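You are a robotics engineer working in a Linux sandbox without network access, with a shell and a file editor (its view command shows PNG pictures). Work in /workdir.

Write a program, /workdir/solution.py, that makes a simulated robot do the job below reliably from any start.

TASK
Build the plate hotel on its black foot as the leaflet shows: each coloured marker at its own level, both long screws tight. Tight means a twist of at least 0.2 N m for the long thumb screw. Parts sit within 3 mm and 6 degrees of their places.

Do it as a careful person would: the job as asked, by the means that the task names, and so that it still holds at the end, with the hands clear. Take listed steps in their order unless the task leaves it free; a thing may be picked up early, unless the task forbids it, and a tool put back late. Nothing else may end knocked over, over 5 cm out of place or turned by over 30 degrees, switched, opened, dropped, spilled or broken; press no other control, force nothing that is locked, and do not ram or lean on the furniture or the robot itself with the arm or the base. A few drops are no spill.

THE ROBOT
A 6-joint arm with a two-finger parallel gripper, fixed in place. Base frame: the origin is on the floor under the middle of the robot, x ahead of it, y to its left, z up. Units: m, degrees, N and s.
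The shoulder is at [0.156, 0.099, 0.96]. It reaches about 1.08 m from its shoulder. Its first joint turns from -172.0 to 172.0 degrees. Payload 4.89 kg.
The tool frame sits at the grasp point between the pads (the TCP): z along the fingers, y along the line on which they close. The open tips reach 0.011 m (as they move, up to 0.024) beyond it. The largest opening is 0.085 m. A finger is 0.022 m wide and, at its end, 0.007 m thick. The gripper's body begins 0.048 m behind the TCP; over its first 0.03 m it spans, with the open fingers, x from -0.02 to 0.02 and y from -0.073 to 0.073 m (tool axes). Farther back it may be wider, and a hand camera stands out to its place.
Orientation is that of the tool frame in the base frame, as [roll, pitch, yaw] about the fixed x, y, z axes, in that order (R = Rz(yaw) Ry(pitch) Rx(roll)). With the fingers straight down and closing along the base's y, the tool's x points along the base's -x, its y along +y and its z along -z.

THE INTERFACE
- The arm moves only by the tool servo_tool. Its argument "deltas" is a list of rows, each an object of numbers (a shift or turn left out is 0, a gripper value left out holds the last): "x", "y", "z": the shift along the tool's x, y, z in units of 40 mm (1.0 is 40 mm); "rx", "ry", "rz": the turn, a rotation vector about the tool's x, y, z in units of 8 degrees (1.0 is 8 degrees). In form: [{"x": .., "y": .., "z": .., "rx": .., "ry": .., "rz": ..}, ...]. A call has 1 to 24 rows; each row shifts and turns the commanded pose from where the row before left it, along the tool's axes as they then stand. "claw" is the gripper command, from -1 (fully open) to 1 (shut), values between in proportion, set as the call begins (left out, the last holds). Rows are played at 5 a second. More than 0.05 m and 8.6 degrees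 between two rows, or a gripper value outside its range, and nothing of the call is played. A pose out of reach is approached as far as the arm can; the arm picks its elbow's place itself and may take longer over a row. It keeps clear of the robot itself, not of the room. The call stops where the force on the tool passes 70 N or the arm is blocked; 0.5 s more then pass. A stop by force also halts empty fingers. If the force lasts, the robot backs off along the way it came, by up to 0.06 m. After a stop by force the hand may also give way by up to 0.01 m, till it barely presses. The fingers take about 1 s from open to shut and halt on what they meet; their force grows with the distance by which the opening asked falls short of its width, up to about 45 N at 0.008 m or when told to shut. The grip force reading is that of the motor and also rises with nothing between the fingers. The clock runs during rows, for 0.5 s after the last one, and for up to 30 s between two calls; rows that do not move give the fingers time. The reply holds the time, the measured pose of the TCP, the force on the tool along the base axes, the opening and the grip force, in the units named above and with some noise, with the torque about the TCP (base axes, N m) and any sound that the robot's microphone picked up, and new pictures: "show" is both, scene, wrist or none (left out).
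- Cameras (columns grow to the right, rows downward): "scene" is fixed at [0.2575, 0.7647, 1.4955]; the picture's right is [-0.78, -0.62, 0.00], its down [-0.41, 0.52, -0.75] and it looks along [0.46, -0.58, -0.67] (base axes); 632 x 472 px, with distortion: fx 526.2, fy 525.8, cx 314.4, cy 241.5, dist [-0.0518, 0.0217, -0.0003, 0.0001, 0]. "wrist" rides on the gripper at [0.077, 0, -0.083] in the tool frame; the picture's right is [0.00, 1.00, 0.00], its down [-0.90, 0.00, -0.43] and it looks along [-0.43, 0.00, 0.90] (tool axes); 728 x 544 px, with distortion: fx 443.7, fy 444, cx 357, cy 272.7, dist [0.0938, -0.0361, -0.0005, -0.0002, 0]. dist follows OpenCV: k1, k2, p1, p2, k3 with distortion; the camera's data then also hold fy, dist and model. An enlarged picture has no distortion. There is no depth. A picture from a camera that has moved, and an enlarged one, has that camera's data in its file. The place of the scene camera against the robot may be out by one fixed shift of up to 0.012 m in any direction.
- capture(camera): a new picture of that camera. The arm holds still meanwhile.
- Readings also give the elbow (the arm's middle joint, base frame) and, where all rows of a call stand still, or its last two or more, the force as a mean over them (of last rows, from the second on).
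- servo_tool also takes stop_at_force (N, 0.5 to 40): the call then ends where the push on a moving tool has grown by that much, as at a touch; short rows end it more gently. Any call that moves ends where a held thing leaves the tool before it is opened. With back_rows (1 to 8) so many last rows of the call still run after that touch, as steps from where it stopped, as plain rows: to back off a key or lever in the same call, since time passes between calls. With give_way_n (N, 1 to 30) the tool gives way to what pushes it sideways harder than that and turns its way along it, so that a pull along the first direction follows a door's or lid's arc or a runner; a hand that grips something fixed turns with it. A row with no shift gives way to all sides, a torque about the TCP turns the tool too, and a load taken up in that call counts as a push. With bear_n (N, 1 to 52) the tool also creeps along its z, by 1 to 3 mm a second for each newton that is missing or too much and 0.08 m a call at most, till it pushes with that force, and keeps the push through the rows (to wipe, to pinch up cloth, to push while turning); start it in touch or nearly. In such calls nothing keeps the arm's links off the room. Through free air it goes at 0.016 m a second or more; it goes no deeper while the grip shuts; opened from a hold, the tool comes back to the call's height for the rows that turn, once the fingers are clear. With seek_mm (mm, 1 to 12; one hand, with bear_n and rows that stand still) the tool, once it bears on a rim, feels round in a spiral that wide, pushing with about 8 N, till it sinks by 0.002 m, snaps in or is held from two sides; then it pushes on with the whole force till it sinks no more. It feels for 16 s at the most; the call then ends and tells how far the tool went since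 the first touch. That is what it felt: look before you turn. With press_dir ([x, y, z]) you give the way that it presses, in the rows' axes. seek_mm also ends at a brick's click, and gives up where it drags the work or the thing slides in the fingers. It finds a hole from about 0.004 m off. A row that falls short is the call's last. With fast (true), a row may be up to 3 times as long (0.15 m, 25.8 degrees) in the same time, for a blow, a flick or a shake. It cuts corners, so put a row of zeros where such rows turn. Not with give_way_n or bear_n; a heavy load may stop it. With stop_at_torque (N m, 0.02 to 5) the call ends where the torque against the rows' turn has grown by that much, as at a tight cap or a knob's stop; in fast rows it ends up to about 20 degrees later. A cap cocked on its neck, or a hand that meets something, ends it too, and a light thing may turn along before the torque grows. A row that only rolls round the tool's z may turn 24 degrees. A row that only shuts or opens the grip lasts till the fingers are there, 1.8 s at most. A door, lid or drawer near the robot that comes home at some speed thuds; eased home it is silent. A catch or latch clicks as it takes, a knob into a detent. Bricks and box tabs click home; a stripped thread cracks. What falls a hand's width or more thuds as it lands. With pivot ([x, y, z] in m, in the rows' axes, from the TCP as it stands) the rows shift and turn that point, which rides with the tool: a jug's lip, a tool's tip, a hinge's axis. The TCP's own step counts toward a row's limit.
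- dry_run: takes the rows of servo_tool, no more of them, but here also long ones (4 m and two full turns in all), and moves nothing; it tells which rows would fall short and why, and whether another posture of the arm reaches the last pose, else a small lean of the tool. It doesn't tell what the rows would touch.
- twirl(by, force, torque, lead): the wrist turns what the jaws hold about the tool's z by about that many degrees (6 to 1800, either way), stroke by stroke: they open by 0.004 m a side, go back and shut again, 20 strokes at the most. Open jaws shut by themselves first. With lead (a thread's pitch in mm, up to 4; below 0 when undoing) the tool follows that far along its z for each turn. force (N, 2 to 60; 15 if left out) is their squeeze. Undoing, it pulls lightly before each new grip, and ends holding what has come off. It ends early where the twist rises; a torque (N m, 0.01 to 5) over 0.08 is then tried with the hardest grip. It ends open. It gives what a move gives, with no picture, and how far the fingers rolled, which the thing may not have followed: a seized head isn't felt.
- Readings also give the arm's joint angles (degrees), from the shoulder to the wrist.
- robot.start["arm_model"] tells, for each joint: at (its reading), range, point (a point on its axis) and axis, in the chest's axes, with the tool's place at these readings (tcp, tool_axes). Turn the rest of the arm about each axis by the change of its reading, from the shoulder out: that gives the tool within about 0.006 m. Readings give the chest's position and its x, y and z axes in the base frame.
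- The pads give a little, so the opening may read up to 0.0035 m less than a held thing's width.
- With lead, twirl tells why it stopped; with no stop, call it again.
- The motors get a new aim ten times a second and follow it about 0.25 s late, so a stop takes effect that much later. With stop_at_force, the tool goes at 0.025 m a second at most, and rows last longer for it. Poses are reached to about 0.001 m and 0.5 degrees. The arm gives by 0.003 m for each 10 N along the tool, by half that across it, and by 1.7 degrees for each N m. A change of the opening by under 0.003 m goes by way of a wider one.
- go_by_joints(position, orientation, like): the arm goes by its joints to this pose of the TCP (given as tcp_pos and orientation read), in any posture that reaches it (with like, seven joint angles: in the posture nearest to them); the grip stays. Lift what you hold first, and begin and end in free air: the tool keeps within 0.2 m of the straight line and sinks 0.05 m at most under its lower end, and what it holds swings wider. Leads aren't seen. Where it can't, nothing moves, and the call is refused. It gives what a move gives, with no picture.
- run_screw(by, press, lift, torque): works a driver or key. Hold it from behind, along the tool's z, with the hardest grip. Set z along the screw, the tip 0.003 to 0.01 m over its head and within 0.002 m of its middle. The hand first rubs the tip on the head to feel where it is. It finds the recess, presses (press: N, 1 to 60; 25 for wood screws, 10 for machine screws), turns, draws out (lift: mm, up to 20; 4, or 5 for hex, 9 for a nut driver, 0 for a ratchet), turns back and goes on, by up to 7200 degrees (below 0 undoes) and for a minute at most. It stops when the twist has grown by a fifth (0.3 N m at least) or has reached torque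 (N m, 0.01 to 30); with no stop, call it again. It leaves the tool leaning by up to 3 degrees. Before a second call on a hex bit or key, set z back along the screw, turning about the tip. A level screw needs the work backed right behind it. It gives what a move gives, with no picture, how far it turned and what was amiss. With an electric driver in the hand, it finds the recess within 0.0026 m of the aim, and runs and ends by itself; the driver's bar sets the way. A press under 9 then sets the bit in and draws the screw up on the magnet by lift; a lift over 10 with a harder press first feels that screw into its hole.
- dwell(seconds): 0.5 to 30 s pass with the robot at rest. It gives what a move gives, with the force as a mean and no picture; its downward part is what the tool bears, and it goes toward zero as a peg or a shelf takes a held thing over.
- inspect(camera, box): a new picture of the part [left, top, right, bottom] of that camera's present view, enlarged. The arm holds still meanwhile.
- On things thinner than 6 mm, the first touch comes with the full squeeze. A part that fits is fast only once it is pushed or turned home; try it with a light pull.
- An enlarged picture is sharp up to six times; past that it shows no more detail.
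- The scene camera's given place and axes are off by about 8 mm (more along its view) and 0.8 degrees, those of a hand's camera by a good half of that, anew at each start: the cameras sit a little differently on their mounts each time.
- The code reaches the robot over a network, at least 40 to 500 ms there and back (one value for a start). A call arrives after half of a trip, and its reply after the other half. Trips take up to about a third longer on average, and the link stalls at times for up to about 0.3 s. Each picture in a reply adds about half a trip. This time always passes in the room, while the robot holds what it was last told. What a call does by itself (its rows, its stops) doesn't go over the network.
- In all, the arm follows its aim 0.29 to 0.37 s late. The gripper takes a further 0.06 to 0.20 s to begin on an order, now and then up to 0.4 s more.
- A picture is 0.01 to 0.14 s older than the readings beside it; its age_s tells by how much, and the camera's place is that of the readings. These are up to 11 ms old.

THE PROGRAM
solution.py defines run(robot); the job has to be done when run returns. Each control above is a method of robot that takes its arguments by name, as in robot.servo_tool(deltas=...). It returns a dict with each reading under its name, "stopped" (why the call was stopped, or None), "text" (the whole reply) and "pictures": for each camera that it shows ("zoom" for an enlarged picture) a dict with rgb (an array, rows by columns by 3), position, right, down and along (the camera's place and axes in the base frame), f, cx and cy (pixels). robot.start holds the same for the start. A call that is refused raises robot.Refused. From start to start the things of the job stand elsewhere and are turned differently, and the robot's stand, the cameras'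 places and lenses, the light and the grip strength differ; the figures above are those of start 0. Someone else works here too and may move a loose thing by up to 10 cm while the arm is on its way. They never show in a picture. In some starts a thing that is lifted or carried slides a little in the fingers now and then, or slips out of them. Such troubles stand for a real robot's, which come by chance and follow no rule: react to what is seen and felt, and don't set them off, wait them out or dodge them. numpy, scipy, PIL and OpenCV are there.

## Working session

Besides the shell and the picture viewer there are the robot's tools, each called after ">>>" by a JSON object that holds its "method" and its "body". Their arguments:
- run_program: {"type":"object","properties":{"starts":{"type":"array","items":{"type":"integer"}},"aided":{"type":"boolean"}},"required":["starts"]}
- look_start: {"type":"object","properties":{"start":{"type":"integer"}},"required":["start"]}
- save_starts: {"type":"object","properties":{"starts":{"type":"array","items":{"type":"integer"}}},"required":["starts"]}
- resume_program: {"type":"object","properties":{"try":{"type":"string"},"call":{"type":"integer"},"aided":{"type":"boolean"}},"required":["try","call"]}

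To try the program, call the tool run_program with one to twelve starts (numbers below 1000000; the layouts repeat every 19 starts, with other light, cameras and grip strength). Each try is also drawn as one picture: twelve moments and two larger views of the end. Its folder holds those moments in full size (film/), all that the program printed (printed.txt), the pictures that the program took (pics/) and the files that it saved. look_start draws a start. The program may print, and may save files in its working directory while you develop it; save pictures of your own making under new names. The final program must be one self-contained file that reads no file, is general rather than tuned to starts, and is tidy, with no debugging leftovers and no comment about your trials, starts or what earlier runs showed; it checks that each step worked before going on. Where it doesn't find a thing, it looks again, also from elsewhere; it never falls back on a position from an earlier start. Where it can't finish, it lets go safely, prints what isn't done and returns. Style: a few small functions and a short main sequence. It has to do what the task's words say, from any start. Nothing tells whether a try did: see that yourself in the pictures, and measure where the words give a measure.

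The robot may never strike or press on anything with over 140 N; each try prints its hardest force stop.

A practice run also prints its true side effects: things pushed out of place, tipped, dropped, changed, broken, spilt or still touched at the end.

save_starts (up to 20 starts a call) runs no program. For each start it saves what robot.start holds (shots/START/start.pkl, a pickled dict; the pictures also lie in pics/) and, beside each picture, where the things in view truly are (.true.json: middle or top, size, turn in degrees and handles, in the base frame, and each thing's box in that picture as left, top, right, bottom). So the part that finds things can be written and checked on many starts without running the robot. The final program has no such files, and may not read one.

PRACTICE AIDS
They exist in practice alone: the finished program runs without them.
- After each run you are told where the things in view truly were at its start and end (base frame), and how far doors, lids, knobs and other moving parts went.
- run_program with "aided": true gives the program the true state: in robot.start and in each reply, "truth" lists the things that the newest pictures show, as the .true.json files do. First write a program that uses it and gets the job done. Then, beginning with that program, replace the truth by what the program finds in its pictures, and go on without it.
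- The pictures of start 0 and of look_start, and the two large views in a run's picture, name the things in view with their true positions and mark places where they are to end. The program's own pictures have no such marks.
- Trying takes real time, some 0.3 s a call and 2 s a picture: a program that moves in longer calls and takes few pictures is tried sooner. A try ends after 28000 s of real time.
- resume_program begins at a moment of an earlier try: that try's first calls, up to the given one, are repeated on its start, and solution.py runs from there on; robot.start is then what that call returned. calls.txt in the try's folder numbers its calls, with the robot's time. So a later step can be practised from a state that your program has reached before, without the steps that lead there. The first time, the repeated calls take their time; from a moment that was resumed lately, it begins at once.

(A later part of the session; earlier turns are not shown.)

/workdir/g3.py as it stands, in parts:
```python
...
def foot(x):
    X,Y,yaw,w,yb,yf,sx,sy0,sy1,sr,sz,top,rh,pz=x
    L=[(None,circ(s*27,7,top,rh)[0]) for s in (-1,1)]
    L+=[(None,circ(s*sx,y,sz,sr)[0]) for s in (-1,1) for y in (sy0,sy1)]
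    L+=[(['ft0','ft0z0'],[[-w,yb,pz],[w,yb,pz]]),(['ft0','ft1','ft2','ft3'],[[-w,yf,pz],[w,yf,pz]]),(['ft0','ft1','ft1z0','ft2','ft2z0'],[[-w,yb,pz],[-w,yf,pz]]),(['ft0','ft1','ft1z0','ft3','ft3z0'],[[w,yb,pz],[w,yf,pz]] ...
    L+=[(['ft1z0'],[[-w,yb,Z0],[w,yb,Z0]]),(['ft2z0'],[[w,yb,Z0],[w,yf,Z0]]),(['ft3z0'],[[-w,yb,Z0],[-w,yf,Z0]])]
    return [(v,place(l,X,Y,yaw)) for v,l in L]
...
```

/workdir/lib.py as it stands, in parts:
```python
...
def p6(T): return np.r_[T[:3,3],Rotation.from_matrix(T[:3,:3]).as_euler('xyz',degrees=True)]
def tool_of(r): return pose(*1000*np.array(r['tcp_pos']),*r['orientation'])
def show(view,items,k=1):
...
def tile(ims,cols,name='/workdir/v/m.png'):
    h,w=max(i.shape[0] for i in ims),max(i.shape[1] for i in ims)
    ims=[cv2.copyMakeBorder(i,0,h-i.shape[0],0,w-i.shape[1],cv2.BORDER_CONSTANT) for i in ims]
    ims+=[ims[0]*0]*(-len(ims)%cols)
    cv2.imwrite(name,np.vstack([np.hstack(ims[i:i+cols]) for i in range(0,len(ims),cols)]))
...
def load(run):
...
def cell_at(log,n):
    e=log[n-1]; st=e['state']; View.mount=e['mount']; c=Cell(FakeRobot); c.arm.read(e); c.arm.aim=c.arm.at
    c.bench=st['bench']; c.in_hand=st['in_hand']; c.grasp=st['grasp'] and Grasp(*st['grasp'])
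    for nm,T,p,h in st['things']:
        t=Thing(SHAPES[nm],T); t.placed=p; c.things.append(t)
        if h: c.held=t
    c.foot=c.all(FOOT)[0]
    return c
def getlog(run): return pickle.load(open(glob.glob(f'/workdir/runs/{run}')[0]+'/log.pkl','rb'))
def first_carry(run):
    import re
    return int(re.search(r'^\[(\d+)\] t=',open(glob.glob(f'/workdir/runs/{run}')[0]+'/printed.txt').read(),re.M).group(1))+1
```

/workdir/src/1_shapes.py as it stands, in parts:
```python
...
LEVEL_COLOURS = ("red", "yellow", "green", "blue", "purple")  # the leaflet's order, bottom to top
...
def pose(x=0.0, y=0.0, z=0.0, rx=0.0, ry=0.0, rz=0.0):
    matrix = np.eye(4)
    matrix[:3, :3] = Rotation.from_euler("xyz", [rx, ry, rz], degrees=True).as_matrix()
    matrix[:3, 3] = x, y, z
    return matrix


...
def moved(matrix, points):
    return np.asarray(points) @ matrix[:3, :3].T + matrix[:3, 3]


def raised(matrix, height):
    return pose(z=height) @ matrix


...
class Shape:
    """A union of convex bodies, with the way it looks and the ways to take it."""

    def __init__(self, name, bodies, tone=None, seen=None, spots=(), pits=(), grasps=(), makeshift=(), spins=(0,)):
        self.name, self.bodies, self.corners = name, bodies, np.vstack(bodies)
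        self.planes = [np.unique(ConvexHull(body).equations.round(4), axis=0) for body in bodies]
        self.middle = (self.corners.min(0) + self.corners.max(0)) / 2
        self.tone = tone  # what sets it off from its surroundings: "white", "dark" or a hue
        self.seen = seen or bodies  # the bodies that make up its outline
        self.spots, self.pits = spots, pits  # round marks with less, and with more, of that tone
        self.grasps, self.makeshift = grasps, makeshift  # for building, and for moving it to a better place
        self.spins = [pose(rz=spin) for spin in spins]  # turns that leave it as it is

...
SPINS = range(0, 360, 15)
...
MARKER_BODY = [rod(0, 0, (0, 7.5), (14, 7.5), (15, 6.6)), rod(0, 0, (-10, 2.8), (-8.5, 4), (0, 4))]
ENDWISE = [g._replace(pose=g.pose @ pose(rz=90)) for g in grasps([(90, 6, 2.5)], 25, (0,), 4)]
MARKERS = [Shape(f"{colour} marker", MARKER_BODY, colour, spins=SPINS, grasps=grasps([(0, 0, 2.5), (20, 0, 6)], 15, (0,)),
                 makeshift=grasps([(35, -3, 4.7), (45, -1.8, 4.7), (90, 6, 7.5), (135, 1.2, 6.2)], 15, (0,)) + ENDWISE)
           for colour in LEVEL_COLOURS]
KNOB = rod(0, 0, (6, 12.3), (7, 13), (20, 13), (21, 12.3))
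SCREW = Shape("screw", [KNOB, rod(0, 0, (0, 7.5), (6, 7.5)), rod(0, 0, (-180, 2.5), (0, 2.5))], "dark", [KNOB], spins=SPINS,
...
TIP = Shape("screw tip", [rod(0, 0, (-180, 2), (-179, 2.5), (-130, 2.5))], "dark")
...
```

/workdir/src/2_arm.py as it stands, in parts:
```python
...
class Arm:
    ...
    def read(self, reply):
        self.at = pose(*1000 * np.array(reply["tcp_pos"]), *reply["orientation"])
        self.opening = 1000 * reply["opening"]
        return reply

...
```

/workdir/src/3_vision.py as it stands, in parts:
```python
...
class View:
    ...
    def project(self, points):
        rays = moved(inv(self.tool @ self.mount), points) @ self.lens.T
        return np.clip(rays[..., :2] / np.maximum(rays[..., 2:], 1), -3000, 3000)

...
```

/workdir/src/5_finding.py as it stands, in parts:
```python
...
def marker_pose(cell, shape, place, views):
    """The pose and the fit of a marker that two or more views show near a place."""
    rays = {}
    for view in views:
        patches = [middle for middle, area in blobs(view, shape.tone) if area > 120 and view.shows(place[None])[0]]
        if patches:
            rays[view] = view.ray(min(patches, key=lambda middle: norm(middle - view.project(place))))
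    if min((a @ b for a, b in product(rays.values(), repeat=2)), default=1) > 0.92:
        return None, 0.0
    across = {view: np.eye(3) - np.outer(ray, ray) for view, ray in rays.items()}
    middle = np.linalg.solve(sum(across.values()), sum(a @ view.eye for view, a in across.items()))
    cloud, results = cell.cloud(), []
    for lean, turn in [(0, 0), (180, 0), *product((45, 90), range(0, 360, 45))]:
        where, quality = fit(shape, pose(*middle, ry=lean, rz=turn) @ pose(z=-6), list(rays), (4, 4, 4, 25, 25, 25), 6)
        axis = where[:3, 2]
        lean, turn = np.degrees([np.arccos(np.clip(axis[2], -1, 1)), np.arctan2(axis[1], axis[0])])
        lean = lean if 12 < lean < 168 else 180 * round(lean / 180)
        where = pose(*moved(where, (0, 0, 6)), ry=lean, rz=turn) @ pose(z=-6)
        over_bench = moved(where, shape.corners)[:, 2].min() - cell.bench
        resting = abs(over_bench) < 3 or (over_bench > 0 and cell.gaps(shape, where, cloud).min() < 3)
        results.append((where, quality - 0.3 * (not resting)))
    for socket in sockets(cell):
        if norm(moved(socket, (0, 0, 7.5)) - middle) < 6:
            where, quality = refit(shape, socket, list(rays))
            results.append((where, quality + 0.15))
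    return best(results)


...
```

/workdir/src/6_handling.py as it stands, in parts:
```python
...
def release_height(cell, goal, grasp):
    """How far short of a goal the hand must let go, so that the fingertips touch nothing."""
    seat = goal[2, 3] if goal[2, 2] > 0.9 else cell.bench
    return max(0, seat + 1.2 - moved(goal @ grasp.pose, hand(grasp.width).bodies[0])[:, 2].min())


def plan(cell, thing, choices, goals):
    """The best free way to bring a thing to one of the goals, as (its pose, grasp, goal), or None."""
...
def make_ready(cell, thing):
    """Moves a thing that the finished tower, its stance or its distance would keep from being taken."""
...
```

```bash
cd /workdir && python3 - <<'E'
def sub(f,a,b):
    s=open(f).read(); assert s.count(a)>=1,(f,a); open(f,'w').write(s.replace(a,b))
sub('src/1_shapes.py','''ENDWISE = [g._replace(pose=g.pose @ pose(rz=90)) for g in grasps([(90, 6, 2.5)], 25, (0,), 4)]
MARKERS = [Shape(f"{colour} marker", MARKER_BODY, colour, spins=SPINS, grasps=grasps([(0, 0, 2.5), (20, 0, 6)], 15, (0,)),
                 makeshift=grasps([(35, -3, 4.7), (45, -1.8, 4.7), (90, 6, 7.5), (135, 1.2, 6.2)], 15, (0,)) + ENDWISE)
           for colour in LEVEL_COLOURS]
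''','''SLANTING = grasps([(35, -3, 4.7), (45, -2.2, 4.7)], 15, (0,))  # these can set a lying marker upright
ENDWISE = [g._replace(pose=g.pose @ pose(rz=90)) for g in grasps([(90, 4, 2.5)], 25, (0,), 4)]
TURNING = grasps([(90, 4.5, 7.5), (90, 4.5, 0), (135, 1.2, 5.7), (180, 0, 12)], 15, (0,))
MARKERS = [Shape(f"{colour} marker", MARKER_BODY, colour, spins=SPINS, makeshift=SLANTING + TURNING + ENDWISE,
                 grasps=grasps([(0, 0, 2.5), (20, 0, 6)], 15, (0,))) for colour in LEVEL_COLOURS]
''')
sub('src/1_shapes.py','seen=None, spots=(), pits=(), grasps=(), makeshift=(), spins=(0,)):','seen=None, spots=(), pits=(), grasps=(), makeshift=(), spins=(0,)):')
sub('src/1_shapes.py','self.grasps, self.makeshift = grasps, makeshift ','self.grasps, self.makeshift = list(grasps), list(makeshift) ')
sub('src/5_finding.py','''        lean = lean if 12 < lean < 168 else 180 * round(lean / 180)
        where = pose(*moved(where, (0, 0, 6)), ry=lean, rz=turn) @ pose(z=-6)
        over_bench = moved(where, shape.corners)[:, 2].min() - cell.bench
''','''        lean = lean if 12 < lean % 90 < 78 else 90 * round(lean / 90)
        where = pose(*moved(where, (0, 0, 6)), ry=lean, rz=turn) @ pose(z=-6)
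        over_bench = moved(where, shape.corners)[:, 2].min() - cell.bench
        where = raised(where, -over_bench) if -3 < over_bench < 1 else where
''')
E
cat > t3.py <<'E'
from lib import *
import lib
def fake_carry(cell,thing,choices,goals):
    t0=time.time(); way=plan(cell,thing,choices,goals)
    if way:
        st,g,goal=way
        print('   move',thing.shape.name,p6(thing.pose),'->',p6(goal),'lean',round(np.degrees(np.arccos(-g.pose[2,2]))*np.sign(g.pose[2,0]+1e-9)),g.width,g.opening,'short',round(release_height(cell,goal,g),1),round(time.time()-t0,1),'s')
        thing.pose=goal
    else: print('   no way',thing.shape.name,len(goals),round(time.time()-t0,1),'s')
    return bool(way)
lib.carry=fake_carry
for run in ('017_start190','017_start193','017_start191','017_start199','017_start201','017_start207'):
    log=getlog(run); c=cell_at(log,first_carry(run))
    print(run,'foot',p6(c.foot.pose)[:2])
    for t in c.things:
        if t.shape in MARKERS and abs(t.pose[2,2])<.2:
            a=t.pose[:3,2]; t.pose=pose(*t.pose[:2,3],max(t.pose[2,3],c.bench+7.5),ry=90,rz=np.degrees(np.arctan2(a[1],a[0])))
    for t in c.things:
        if t.shape in MARKERS: make_ready(c,t)
E
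python3 t3.py
```

```text
017_start190 foot [769.8  50. ]
   no way red marker 120 5.2 s
   no way red marker 80 4.4 s
   move blue marker [859.1  62.6 755.1   0.    0.  130. ] -> [648.4 116.2 756.4  -0.   -0.   89.9] lean -20 15 27 short 0 8.1 s
017_start193 foot [769.9 -50. ]
   no way green marker 120 1.0 s
   no way green marker 80 1.0 s
017_start191 foot [820.   -0.1]
   move yellow marker [ 756.9   19.6  748.8    0.     0.  -174.7] -> [698.5  66.  755.1   0.    0.  -90.1] lean 20 15 27 short 0 7.5 s
   no way blue marker 96 1.0 s
   move blue marker [ 758.9   34.1  746.6 -174.3   90.     0. ] -> [ 899.9 -240.1  746.6  -45.   -90.     0. ] lean 90 15 27 short 0 0.5 s
   move blue marker [ 899.9 -240.1  746.6  -45.   -90.     0. ] -> [698.3 -66.  755.1  -0.   -0.   44.9] lean -45 15 27 short 4.3 1.0 s
017_start199 foot [770.  50.]
   no way red marker 120 0.5 s
   move red marker [710.3  22.8 748.7   0.1  90.    0. ] -> [610.   90.  748.7  -0.   90.    0. ] lean -90 15 27 short 0 0.5 s
   move red marker [610.   90.  748.7  -0.   90.    0. ] -> [660.1 -22.2 757.4  -0.   -0.   40.8] lean -45 15 27 short 4.3 1.3 s
   move green marker [749.7 -11.2 756.9   0.    0.   63. ] -> [662.6  10.7 757.4  -0.   -0.   85.8] lean -20 15 27 short 0 6.9 s
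   no way blue marker 72 0.5 s
   no way blue marker 80 0.5 s
   move purple marker [734.4  38.8 750.1   0.   36.5  30.9] -> [669.9 109.4 757.4   0.   -0.  -49.2] lean -35 15 27 short 2.8 3.5 s
017_start201 foot [ 669.7 -100.1]
   move green marker [ 604.8 -163.8  750.1    0.     0.  -164.2] -> [548.2 -33.9 755.5   0.    0.  -90. ] lean -20 15 27 short 0 5.8 s
   no way blue marker 96 0.7 s
   no way blue marker 80 0.7 s
017_start207 foot [669.8   0.2]
   no way red marker 120 0.8 s
   move red marker [ 590.8   21.   748.7 -147.3   90.     0. ] -> [ 750.  -279.7  748.7  -44.9  -90.     0. ] lean 90 15 27 short 0 0.8 s
   move red marker [ 750.  -279.7  748.7  -44.9  -90.     0. ] -> [548.2   0.1 757.2  -0.   -0.   75. ] lean -45 15 27 short 4.3 1.4 s
   no way yellow marker 96 0.6 s
   no way yellow marker 80 0.6 s
   move green marker [629.3 -53.  750.3   0.    0.   32.5] -> [548.2  66.1 757.2  -0.   -0.   90. ] lean -20 15 27 short 0 6.1 s<string>:934: UserWarning: Gimbal lock detected. Setting third angle to zero since it is not possible to uniquely determine all angles.
<string>:927: UserWarning: Gimbal lock detected. Setting third angle to zero since it is not possible to uniquely determine all angles.
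```

```bash
cd /workdir && cat > t3.py <<'E'
from lib import *
log,es,mk=load('017_start205')
ims=[]
for i,(n,e) in enumerate(es):
    if n>360 and 25<1000*e['opening']<29:
        v=mk(i); c=cell_at(log,n+1); W=v.tool@c.in_hand
        p=v.project(moved(W,[(0,0,-180)]))[0].astype(int); k=3
        ims.append(show(v,[(TIP,W)],k)[(p[1]-70)*k:(p[1]+40)*k,(p[0]-50)*k:(p[0]+50)*k])
        print(n,p6(W),moved(W,(0,0,-180)))
for n in range(364,384):
    e=log[n-1]; c=cell_at(log,n); print(n,e['t'],len(e['kw']['deltas']),p6(tool_of(e)),moved(tool_of(e)@c.in_hand,(0,0,-180)),e['ft_force'],e['joint angles'],(e['stopped'] or '')[:20])
tile(ims,5)
E
python3 t3.py
```

```text
364 [ 769.7 -150.2 1128.1    0.    -0.2  -90. ] [ 769.7 -150.7  948.1]
372 [ 765.6 -142.7 1113.1    0.4   -0.4  -90.6] [ 766.8 -143.8  933.1]
380 [ 766.5 -144.8 1110.2    0.3   -0.5  -90.6] [ 767.4 -146.3  930.2]
388 [ 765.2 -145.4 1110.5    0.3   -0.2  -90.8] [ 766.1 -145.9  930.6]
396 [ 766.5 -146.1 1110.1    0.3   -0.3  -90.6] [ 767.5 -147.   930.1]
364 946.8 1 [ 769.7 -161.9 1148.1 -179.8  -60.    89.8] [ 769.4 -150.2  948.1] [0.3, -0.3, -0.7] [-37.2, 59.0, 0.0, 6.4, 19.0, 46.5, 33.4] 
365 948.1 3 [ 770.1 -169.5 1145.2  179.5  -60.2   90.2] [ 771.4 -157.6  945.3] [-1.0, 0.0, -1.1] [-37.8, 61.7, 0.0, 1.4, 16.5, 46.4, 32.8] 
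366 949.4 2 [ 769.8 -169.2 1136.9  179.4  -60.1   90.3] [ 771.3 -157.7  936.9] [-0.2, -0.1, -2.0] [-37.8, 57.0, 0.0, 12.3, 22.8, 46.4, 32.8] 
367 950.8 5 [ 771.8 -176.5 1136.4  179.3  -60.    90.3] [ 773.5 -165.3  936.4] [-0.4, 0.5, -0.4] [-38.1, 62.0, 0.0, 2.3, 17.7, 46.6, 32.6] 
368 952.0 3 [ 772.1 -179.2 1134.5  179.8  -59.6   89.7] [ 772.9 -169.4  934.4] [-0.5, -0.3, -0.2] [-38.2, 62.6, 0.0, 1.2, 17.6, 46.9, 33.1] 
369 953.4 24 [ 771.9 -178.6 1127.9  179.9  -60.3   89.7] [ 772.5 -166.4  928. ] [0.1, -0.8, 1.4] [-38.2, 59.7, 0.0, 8.2, 21.0, 46.7, 32.6] stopped in row 4: th
370 954.6 5 [ 772.1 -181.6 1132.5  179.5  -59.9   89.9] [ 773.5 -170.8  932.5] [0.3, -0.2, -0.2] [-38.4, 62.7, 0.0, 1.3, 17.6, 46.8, 32.8] 
371 956.0 3 [ 765.2 -154.2 1133.   179.5  -59.8   89.9] [ 766.6 -143.7  933. ] [-0.2, 0.3, -0.3] [-37.1, 50.9, 0.0, 24.6, 30.0, 45.9, 34.0] 
372 957.0 1 [ 765.3 -154.3 1133.1  179.4  -59.8   89.9] [ 766.8 -143.8  933.1] [0.2, 0.0, -0.7] [-37.1, 50.9, 0.0, 24.6, 30.0, 45.9, 34.0] 
373 958.6 3 [ 772.  -181.2 1128.7  179.5  -59.9   89.8] [ 773.4 -170.4  928.7] [-0.4, 0.3, -0.2] [-38.4, 59.2, 0.0, 9.0, 21.9, 46.7, 32.8] 
374 959.8 2 [ 770.7 -180.7 1127.7  178.6  -60.1   90.4] [ 773.7 -169.2  927.8] [0.0, 0.3, 18.9] [-38.5, 57.7, 0.0, 12.3, 23.5, 46.4, 32.4] 
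375 961.0 3 [ 772.2 -183.4 1127.8  179.3  -60.4   90.1] [ 773.9 -170.8  927.9] [0.3, -1.0, 11.4] [-38.5, 63.0, 0.0, 1.6, 17.5, 46.7, 32.1] 
376 962.2 3 [ 773.1 -183.6 1127.8 -180.   -60.    89.4] [ 773.6 -172.4  927.8] [1.0, 1.4, 6.7] [-38.5, 63.1, 0.0, 1.3, 17.7, 46.8, 32.8] 
377 963.4 24 [ 773.2 -183.9 1127.7  179.8  -59.9   89.5] [ 774.1 -173.1  927.7] [-0.4, -1.3, -0.1] [-38.5, 62.5, 0.0, 2.6, 18.5, 46.8, 32.8] stopped in row 2: th
378 964.6 5 [ 773.  -183.9 1130.5 -179.8  -59.5   89. ] [ 773.2 -174.5  930.4] [-0.1, -0.1, 0.1] [-38.4, 62.9, 0.0, 1.1, 18.0, 47.0, 33.5] 
379 966.1 3 [ 766.1 -156.1 1130.5  179.8  -59.4   89.6] [ 766.9 -147.   930.4] [-0.5, 0.8, -0.2] [-37.1, 51.2, 0.0, 24.3, 30.3, 46.2, 34.4] 
380 967.1 1 [ 766.3 -156.3 1130.3  179.7  -59.4   89.7] [ 767.3 -147.2  930.2] [0.5, -0.1, 0.2] [-37.1, 51.2, 0.0, 24.3, 30.4, 46.2, 34.4] 
381 968.7 3 [ 773.3 -186.1 1126.7  179.5  -59.4   89.8] [ 774.8 -176.1  926.6] [0.9, -0.3, 0.0] [-38.5, 61.4, 0.0, 4.7, 20.2, 47.1, 33.1] 
382 969.9 2 [ 773.5 -185.8 1118.5  179.3  -59.4   90. ] [ 775.4 -175.8  918.4] [1.5, 0.8, -0.2] [-38.5, 58.6, 0.0, 11.7, 24.3, 47.1, 33.0] 
383 971.3 4 [ 773.6 -187.4 1126.8  179.8  -59.3   89.4] [ 774.6 -177.8  926.7] [1.5, -0.1, 0.4] [-38.6, 63.1, 0.0, 1.1, 18.4, 47.2, 33.3] 
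```

View /workdir/v/m.png

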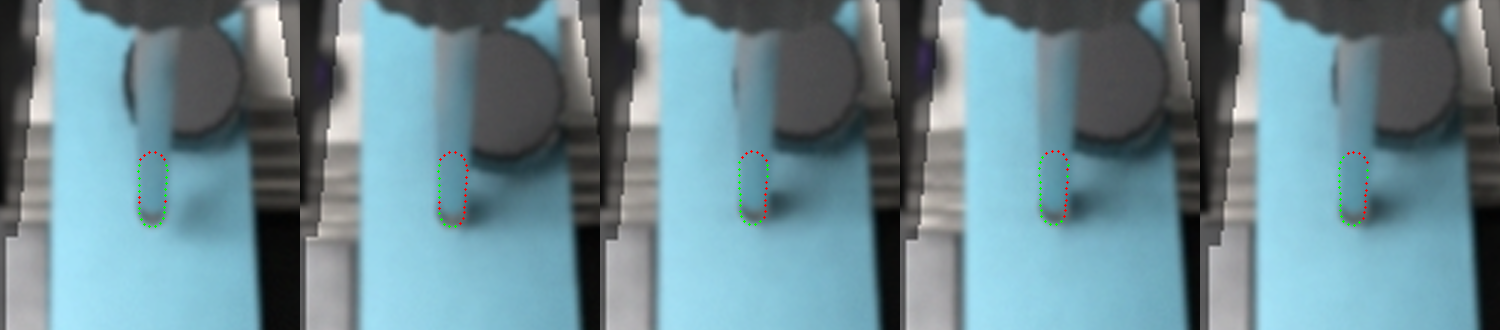

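```bash
cd /workdir && ls && wc src/* && cat src/1_shapes.py src/2_arm.py
```

```text
ba.py
ba2.py
body.py
build.sh
dev.py
devtail.py
exp.py
exp_seek.py
g1.py
g2.py
g3.py
geo.py
lib.py
mont.py
pics
pr.sh
runs
shots
solution.py
src
src_v1
start0
t1.py
t2.py
t3.py
v
  184  1231  8653 src/1_shapes.py
  110   616  4744 src/2_arm.py
  183  1191  9389 src/3_vision.py
   93   545  4612 src/4_cell.py
  179  1128  9046 src/5_finding.py
  188  1084  8719 src/6_handling.py
  139   780  6258 src/7_job.py
 1076  6575 51421 total
"""Builds the plate hotel, guided by the hand camera.

Lengths are in mm and angles in degrees. A pose is a 4x4 matrix. The frame of a stacked part
lies under the middle of its back bar, with x along the bar and y along the shelf arms.
"""
from collections import namedtuple
from functools import lru_cache
from itertools import islice, product

import cv2
import numpy as np
from numpy.linalg import inv, norm
from scipy.ndimage import map_coordinates
from scipy.spatial import ConvexHull
from scipy.spatial.distance import cdist
from scipy.spatial.transform import Rotation

LEVEL_COLOURS = ("red", "yellow", "green", "blue", "purple")  # the leaflet's order, bottom to top
HUES = dict(red=33, yellow=78, green=167, teal=222, blue=249, purple=292)
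BENCH_HEIGHT = 740  # nominal; measured anew on the foot


class Trouble(Exception):
    """A step did not work."""


# ---------------------------------------------------------------- poses

def pose(x=0.0, y=0.0, z=0.0, rx=0.0, ry=0.0, rz=0.0):
    matrix = np.eye(4)
    matrix[:3, :3] = Rotation.from_euler("xyz", [rx, ry, rz], degrees=True).as_matrix()
    matrix[:3, 3] = x, y, z
    return matrix


def nudge(step):
    """The pose for a shift and a rotation vector."""
    matrix = np.eye(4)
    matrix[:3, :3] = cv2.Rodrigues(np.radians(step[3:]))[0]
    matrix[:3, 3] = step[:3]
    return matrix


def offset(start, end):
    """The shift and rotation vector that lead from one pose to another, in the axes of the first."""
    step = inv(start) @ end
    return np.r_[step[:3, 3], Rotation.from_matrix(step[:3, :3]).as_rotvec(degrees=True)]


def moved(matrix, points):
    return np.asarray(points) @ matrix[:3, :3].T + matrix[:3, 3]


def raised(matrix, height):
    return pose(z=height) @ matrix


def apart(a, b):
    return norm(a[:3, 3] - b[:3, 3])


def heading(matrix):
    return np.degrees(np.arctan2(matrix[1, 0], matrix[0, 0]))


DOWN = pose(ry=180)


# ---------------------------------------------------------------- shapes

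def box(x0, x1, y0, y1, z0, z1):
    return np.array(list(product((x0, x1), (y0, y1), (z0, z1))), float)


def ring(x, y, z, radius, count=16):
    angle = np.arange(count) * 2 * np.pi / count
    return np.c_[x + radius * np.cos(angle), y + radius * np.sin(angle), np.full(count, z)]


def rod(x, y, *profile):
    """A round body from (height, radius) pairs."""
    return np.vstack([ring(x, y, z, radius) for z, radius in profile])


def pair(corners, axis=0):
    """A body and its mirror image."""
    return [corners, corners * np.where(np.arange(3) == axis, -1, 1)]


class Shape:
    """A union of convex bodies, with the way it looks and the ways to take it."""

    def __init__(self, name, bodies, tone=None, seen=None, spots=(), pits=(), grasps=(), makeshift=(), spins=(0,)):
        self.name, self.bodies, self.corners = name, bodies, np.vstack(bodies)
        self.planes = [np.unique(ConvexHull(body).equations.round(4), axis=0) for body in bodies]
        self.middle = (self.corners.min(0) + self.corners.max(0)) / 2
        self.tone = tone  # what sets it off from its surroundings: "white", "dark" or a hue
        self.seen = seen or bodies  # the bodies that make up its outline
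        self.spots, self.pits = spots, pits  # round marks with less, and with more, of that tone
        self.grasps, self.makeshift = list(grasps), list(makeshift)  # for building, and for moving it to a better place
        self.spins = [pose(rz=spin) for spin in spins]  # turns that leave it as it is

    def distance(self, points):
        return np.min([(points @ p[:, :3].T + p[:, 3]).max(1) for p in self.planes], 0)

    @lru_cache(None)
    def surface(self):
        points = [self.corners]
        for body, planes in zip(self.bodies, self.planes):
            axes = [np.linspace(a, b, int((b - a) / 5) + 2) for a, b in zip(body.min(0), body.max(0))]
            grid = np.stack(np.meshgrid(*axes), -1).reshape(-1, 3)
            depth = (grid @ planes[:, :3].T + planes[:, 3]).max(1)
            points.append(grid[(depth < 0.05) & (depth > -3)])
        return np.vstack(points)


def tip_reach(opening):
    """How far the fingertips stand beyond the TCP."""
    return np.sqrt(57.5 ** 2 - (opening / 2 - 5.7) ** 2) - 33.3


@lru_cache(None)
def hand(opening):
    """The gripper and its camera in the tool frame; the first six bodies are the fingers."""
    side, tip = opening / 2, tip_reach(opening)
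    pad = box(-11, 11, side, side + 7.5, tip - 38, tip)
    link = np.vstack([box(-7, 7, side + 7, side + 12, tip - 6, tip - 5),
                      box(-8, 8, side + 7, side + 19, tip - 42, tip - 41)])
    knuckle = np.vstack([box(-17, 17, side + 1, side + 31, tip - 42, tip - 40), box(-21, 21, 12, 70, -62, -55)])
    return Shape("hand", pair(pad, 1) + pair(link, 1) + pair(knuckle, 1) + [
        box(-40, 40, -66, 66, -95, -50), rod(0, 0, (-80, 50), (-200, 50)),
        box(-64, -30, -30, 30, -134, -80), box(40, 116, -24, 24, -125, -73)])


Grasp = namedtuple("Grasp", "pose width opening cost")


def grasps(tips, width, turns, cost=0, at=(0, 0)):
    """Grasps from above at a point, with the fingertips at (lean, ahead, height) for each turn of the hand."""
    return [Grasp(pose(*at, rz=turn) @ pose(-side * ahead, 0, height, ry=side * lean) @ DOWN
                  @ pose(z=-tip_reach(width)), width, width + play, cost + lean / 10 + (12 - play) / 2)
            for (lean, ahead, height), turn, play in product(tips, turns, (12, 6))
            for side in ((1, -1) if lean else (1,))]


def bar_grasps(leans):
    tips = [(lean, 0, 2 + 11 * np.sin(np.radians(lean))) for lean in leans]
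    return [g for x in (0, -10, 10) for g in grasps(tips, 44, (0, 180), abs(x) / 5, (x, 0))]


SPINS = range(0, 360, 15)
PINS = pair(rod(41, -9, (0, 4), (17, 4), (21, 2)))
FOOT_BODY = [box(-74.6, 74.6, -33.8, 127.4, 0, 5), box(-51, 51, -22, 22, 5, 16), *pair(box(29, 51, 22, 118, 5, 16))]
FOOT = Shape("foot", FOOT_BODY + [pin + (0, 0, 16) for pin in PINS], "dark", FOOT_BODY, pits=pair(ring(27, 7, 16, 4.2)),
             spots=pair(ring(64, -17, 6.5, 4.4)) + pair(ring(64, 113, 6.5, 4.4)))
SHELF = Shape("shelf", [box(-51, 51, -22, 22, 0, 14), box(-48, -24, -48, -22, 0, 14), *pair(box(29, 51, 22, 157, 0, 14)),
               *pair(box(46, 51, 46, 157, 14, 18))], "white",
              [box(-51, 51, -22, 22, 13.9, 14), box(-48, -24, -48, -22, 13.9, 14),
               *pair(box(29, 51, 22, 157, 13.9, 14)), *pair(box(46, 51, 46, 157, 17.9, 18))],
              spots=[*pair(ring(41, -9, 14, 4.5)), *pair(ring(27, 7, 14, 4.3)), ring(-36, -37, 14, 4.5)],
              grasps=bar_grasps((0, 15, 30)))
SPACER_BODY = [box(-51, 51, -22, 22, 0, 22), *pair(box(29, 51, 22, 44, 18, 22))]
SPACER = Shape("spacer", SPACER_BODY + [pin + (0, 0, 22) for pin in PINS], "dark", SPACER_BODY, pits=pair(ring(27, 7, 22, 4.2)),
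               grasps=bar_grasps((0, 15, 30, 42)),
               makeshift=[g for x in (-41, 41) for g in grasps([(0, 0, 24), (30, 5, 29.5), (45, 5, 32)],
                                                               8, range(0, 360, 30), 5, (x, -9))])
HEAD = Shape("head block", [box(-51, 51, -22, 22, 0, 14)], "teal", spots=pair(ring(27, 7, 14, 4.2)), grasps=bar_grasps((0, 15, 30)),
             makeshift=grasps([(30, 0, 7.5), (42, 0, 9.5)], 44, (0, 180), 5))
MARKER_BODY = [rod(0, 0, (0, 7.5), (14, 7.5), (15, 6.6)), rod(0, 0, (-10, 2.8), (-8.5, 4), (0, 4))]
SLANTING = grasps([(35, -3, 4.7), (45, -2.2, 4.7)], 15, (0,))  # these can set a lying marker upright
ENDWISE = [g._replace(pose=g.pose @ pose(rz=90)) for g in grasps([(90, 4, 2.5)], 25, (0,), 4)]
TURNING = grasps([(90, 4.5, 7.5), (90, 4.5, 0), (135, 1.2, 5.7), (180, 0, 12)], 15, (0,))
MARKERS = [Shape(f"{colour} marker", MARKER_BODY, colour, spins=SPINS, makeshift=SLANTING + TURNING + ENDWISE,
                 grasps=grasps([(0, 0, 2.5), (20, 0, 6)], 15, (0,))) for colour in LEVEL_COLOURS]
KNOB = rod(0, 0, (6, 12.3), (7, 13), (20, 13), (21, 12.3))
SCREW = Shape("screw", [KNOB, rod(0, 0, (0, 7.5), (6, 7.5)), rod(0, 0, (-180, 2.5), (0, 2.5))], "dark", [KNOB], spins=SPINS,
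              grasps=[g for g in grasps([(60, 9, 8.5)], 26, (0,)) if g.pose[2, 0] > 0])
TIP = Shape("screw tip", [rod(0, 0, (-180, 2), (-179, 2.5), (-130, 2.5))], "dark")
RACK = Shape("rack", [box(-86, 86, -20, 20, 0, 16), box(-87, 87, -23, 23, 0, 4)], "dark",
             pits=[ring(x, 0, 16, 4.5) for x in range(-66, 67, 33)])
STAND = Shape("screw stand", [box(-50, 50, -20, 20, 0, 50), box(-51, 51, -23, 23, 0, 4)], "dark")
LEAFLET = Shape("leaflet", [np.vstack([box(-220, 220, 250, 260, 0, 1), box(-220, 220, 350, 360, 270, 280)])])  # in the foot's frame


# ---------------------------------------------------------------- the arm

SHOULDER = np.array([60.0, 0.0, 960.0])
STRETCH = 806  # from the shoulder to the fourth joint, with the elbow still a little bent


def posture(tool):
    """The arm for a tool pose: its turn, the reach and height of the fourth joint, and the three wrist angles."""
    wrist = tool[:3, 3] - 242 * tool[:3, 2] - SHOULDER
    turn = np.degrees(np.arctan2(wrist[1], wrist[0]) - np.arcsin(134 / max(norm(wrist[:2]), 134)))
    back = pose(rz=-turn)
    angles = Rotation.from_matrix((back @ tool @ DOWN)[:3, :3]).as_euler("YXZ", degrees=True)
    joint = moved(back, wrist) - moved(pose(ry=angles[0]), (100, 0, 0))
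    return np.r_[turn, joint[0], joint[2], angles]


def tool_pose(turn, reach, height, pitch, swing, roll):
    return (pose(*SHOULDER, rz=turn) @ pose(reach, 134, height, ry=pitch) @ pose(100, rx=swing)
            @ pose(z=-242, rz=roll) @ DOWN)


def in_reach(tool):
    _, reach, height, pitch, swing, roll = posture(tool)
    return (reach > 180 and np.hypot(reach, height) <= STRETCH + 0.1
            and -80 < pitch < 55 and abs(swing) < 66 and abs(roll) < 168)


def link_balls(tool):
    """Centres of balls of radius 65 that cover the wrist and the forearm."""
    turn, reach, height, pitch, swing, _ = posture(tool)
    base = pose(*SHOULDER, rz=turn)
    wrist = base @ pose(reach, 0, height, ry=pitch)
    length = np.hypot(reach, height)
    rise = np.arctan2(height, reach) + np.arccos(min((length ** 2 + 425 ** 2 - 392 ** 2) / (850 * length), 1))
    forearm = np.linspace((reach, 0, height), (425 * np.cos(rise), 0, 425 * np.sin(rise)), 7)
    return np.vstack([moved(base, forearm), moved(wrist, [(0, -15, 0), (0, 65, 0), (-15, 134, 0), (50, 134, 0)]),
                      moved(tool, [(0, 0, -200), (0, 0, -260)])])


def effort(start, end):
    """About how many seconds the arm takes from one tool pose to another."""
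    return np.max(np.abs(posture(end) - posture(start)) / (16, 220, 220, 40, 40, 40))


def lifted(tool, height):
    """The posture with the tool at least that high, drawn in as far as the arm's length asks."""
    turn, reach, level, *angles = posture(tool)
    level = min(level + max(height - tool[2, 3], 0), STRETCH - 30)
    return np.r_[turn, min(reach, np.sqrt(STRETCH ** 2 - level ** 2)), level, angles]


def eased(path):
    """The path with its last stretch in ever shorter rows."""
    before = path[max(len(path) - 2, 0)]
    return path[:-1] + [before @ nudge(share * offset(before, path[-1])) for share in (0.55, 0.85, 1)]


def sweep(start, end):
    """Tool poses along an even change of posture, a row apart."""
    count = int(np.ceil(np.max(np.abs(end - start) / (2.6, 40, 40, 6, 6, 7)) - 0.001))
    return [tool_pose(*between) for between in np.linspace(start, end, count + 1)[1:]]


class Arm:
    """The robot's controls in poses and millimetres."""

    def __init__(self, robot):
        self.robot = robot
        self.read(robot.start)
        self.aim = self.at

    def read(self, reply):
        self.at = pose(*1000 * np.array(reply["tcp_pos"]), *reply["orientation"])
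        self.opening = 1000 * reply["opening"]
        return reply

    def follow(self, path, pace=48.0, opening=None, **options):
        """Goes straight from pose to pose, at most pace mm a row. False if the move was stopped."""
        rows = []
        if opening is not None:
            options["claw"] = float(np.clip(1 - opening / 42.5, -1, 1))
        for goal in path:
            whole = offset(self.aim, goal)
            count = int(max(norm(whole[:3]) / pace, norm(whole[3:]) / min(pace / 3, 8.4))) + 1
            stops = [self.aim @ nudge(whole * k / count) for k in range(count + 1)]
            rows += [offset(a, b) / (40, 40, 40, 8, 8, 8) for a, b in zip(stops, stops[1:])]
            self.aim = goal
        for first in range(0, len(rows), 24):
            deltas = [dict(zip(("x", "y", "z", "rx", "ry", "rz"), row.tolist())) for row in rows[first:first + 24]]
            if self.read(self.robot.servo_tool(deltas=deltas, **options))["stopped"]:
                self.aim = self.at
                return False
        return True

    def settle(self, goal):
        """Creeps to a pose until the readings agree with it."""
        for _ in range(3):
            if not self.follow([goal], 5) or apart(self.at, goal) < 0.5:
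                break
            self.aim = self.at

    def feel(self):
        """Presses lightly down and feels round for a hole."""
        self.read(self.robot.servo_tool(deltas=[{}], bear_n=8, seek_mm=5, press_dir=(-self.at[2, :3]).tolist()))
        self.aim = self.at

    def grip(self, opening):
        self.follow([self.aim], opening=opening)
```

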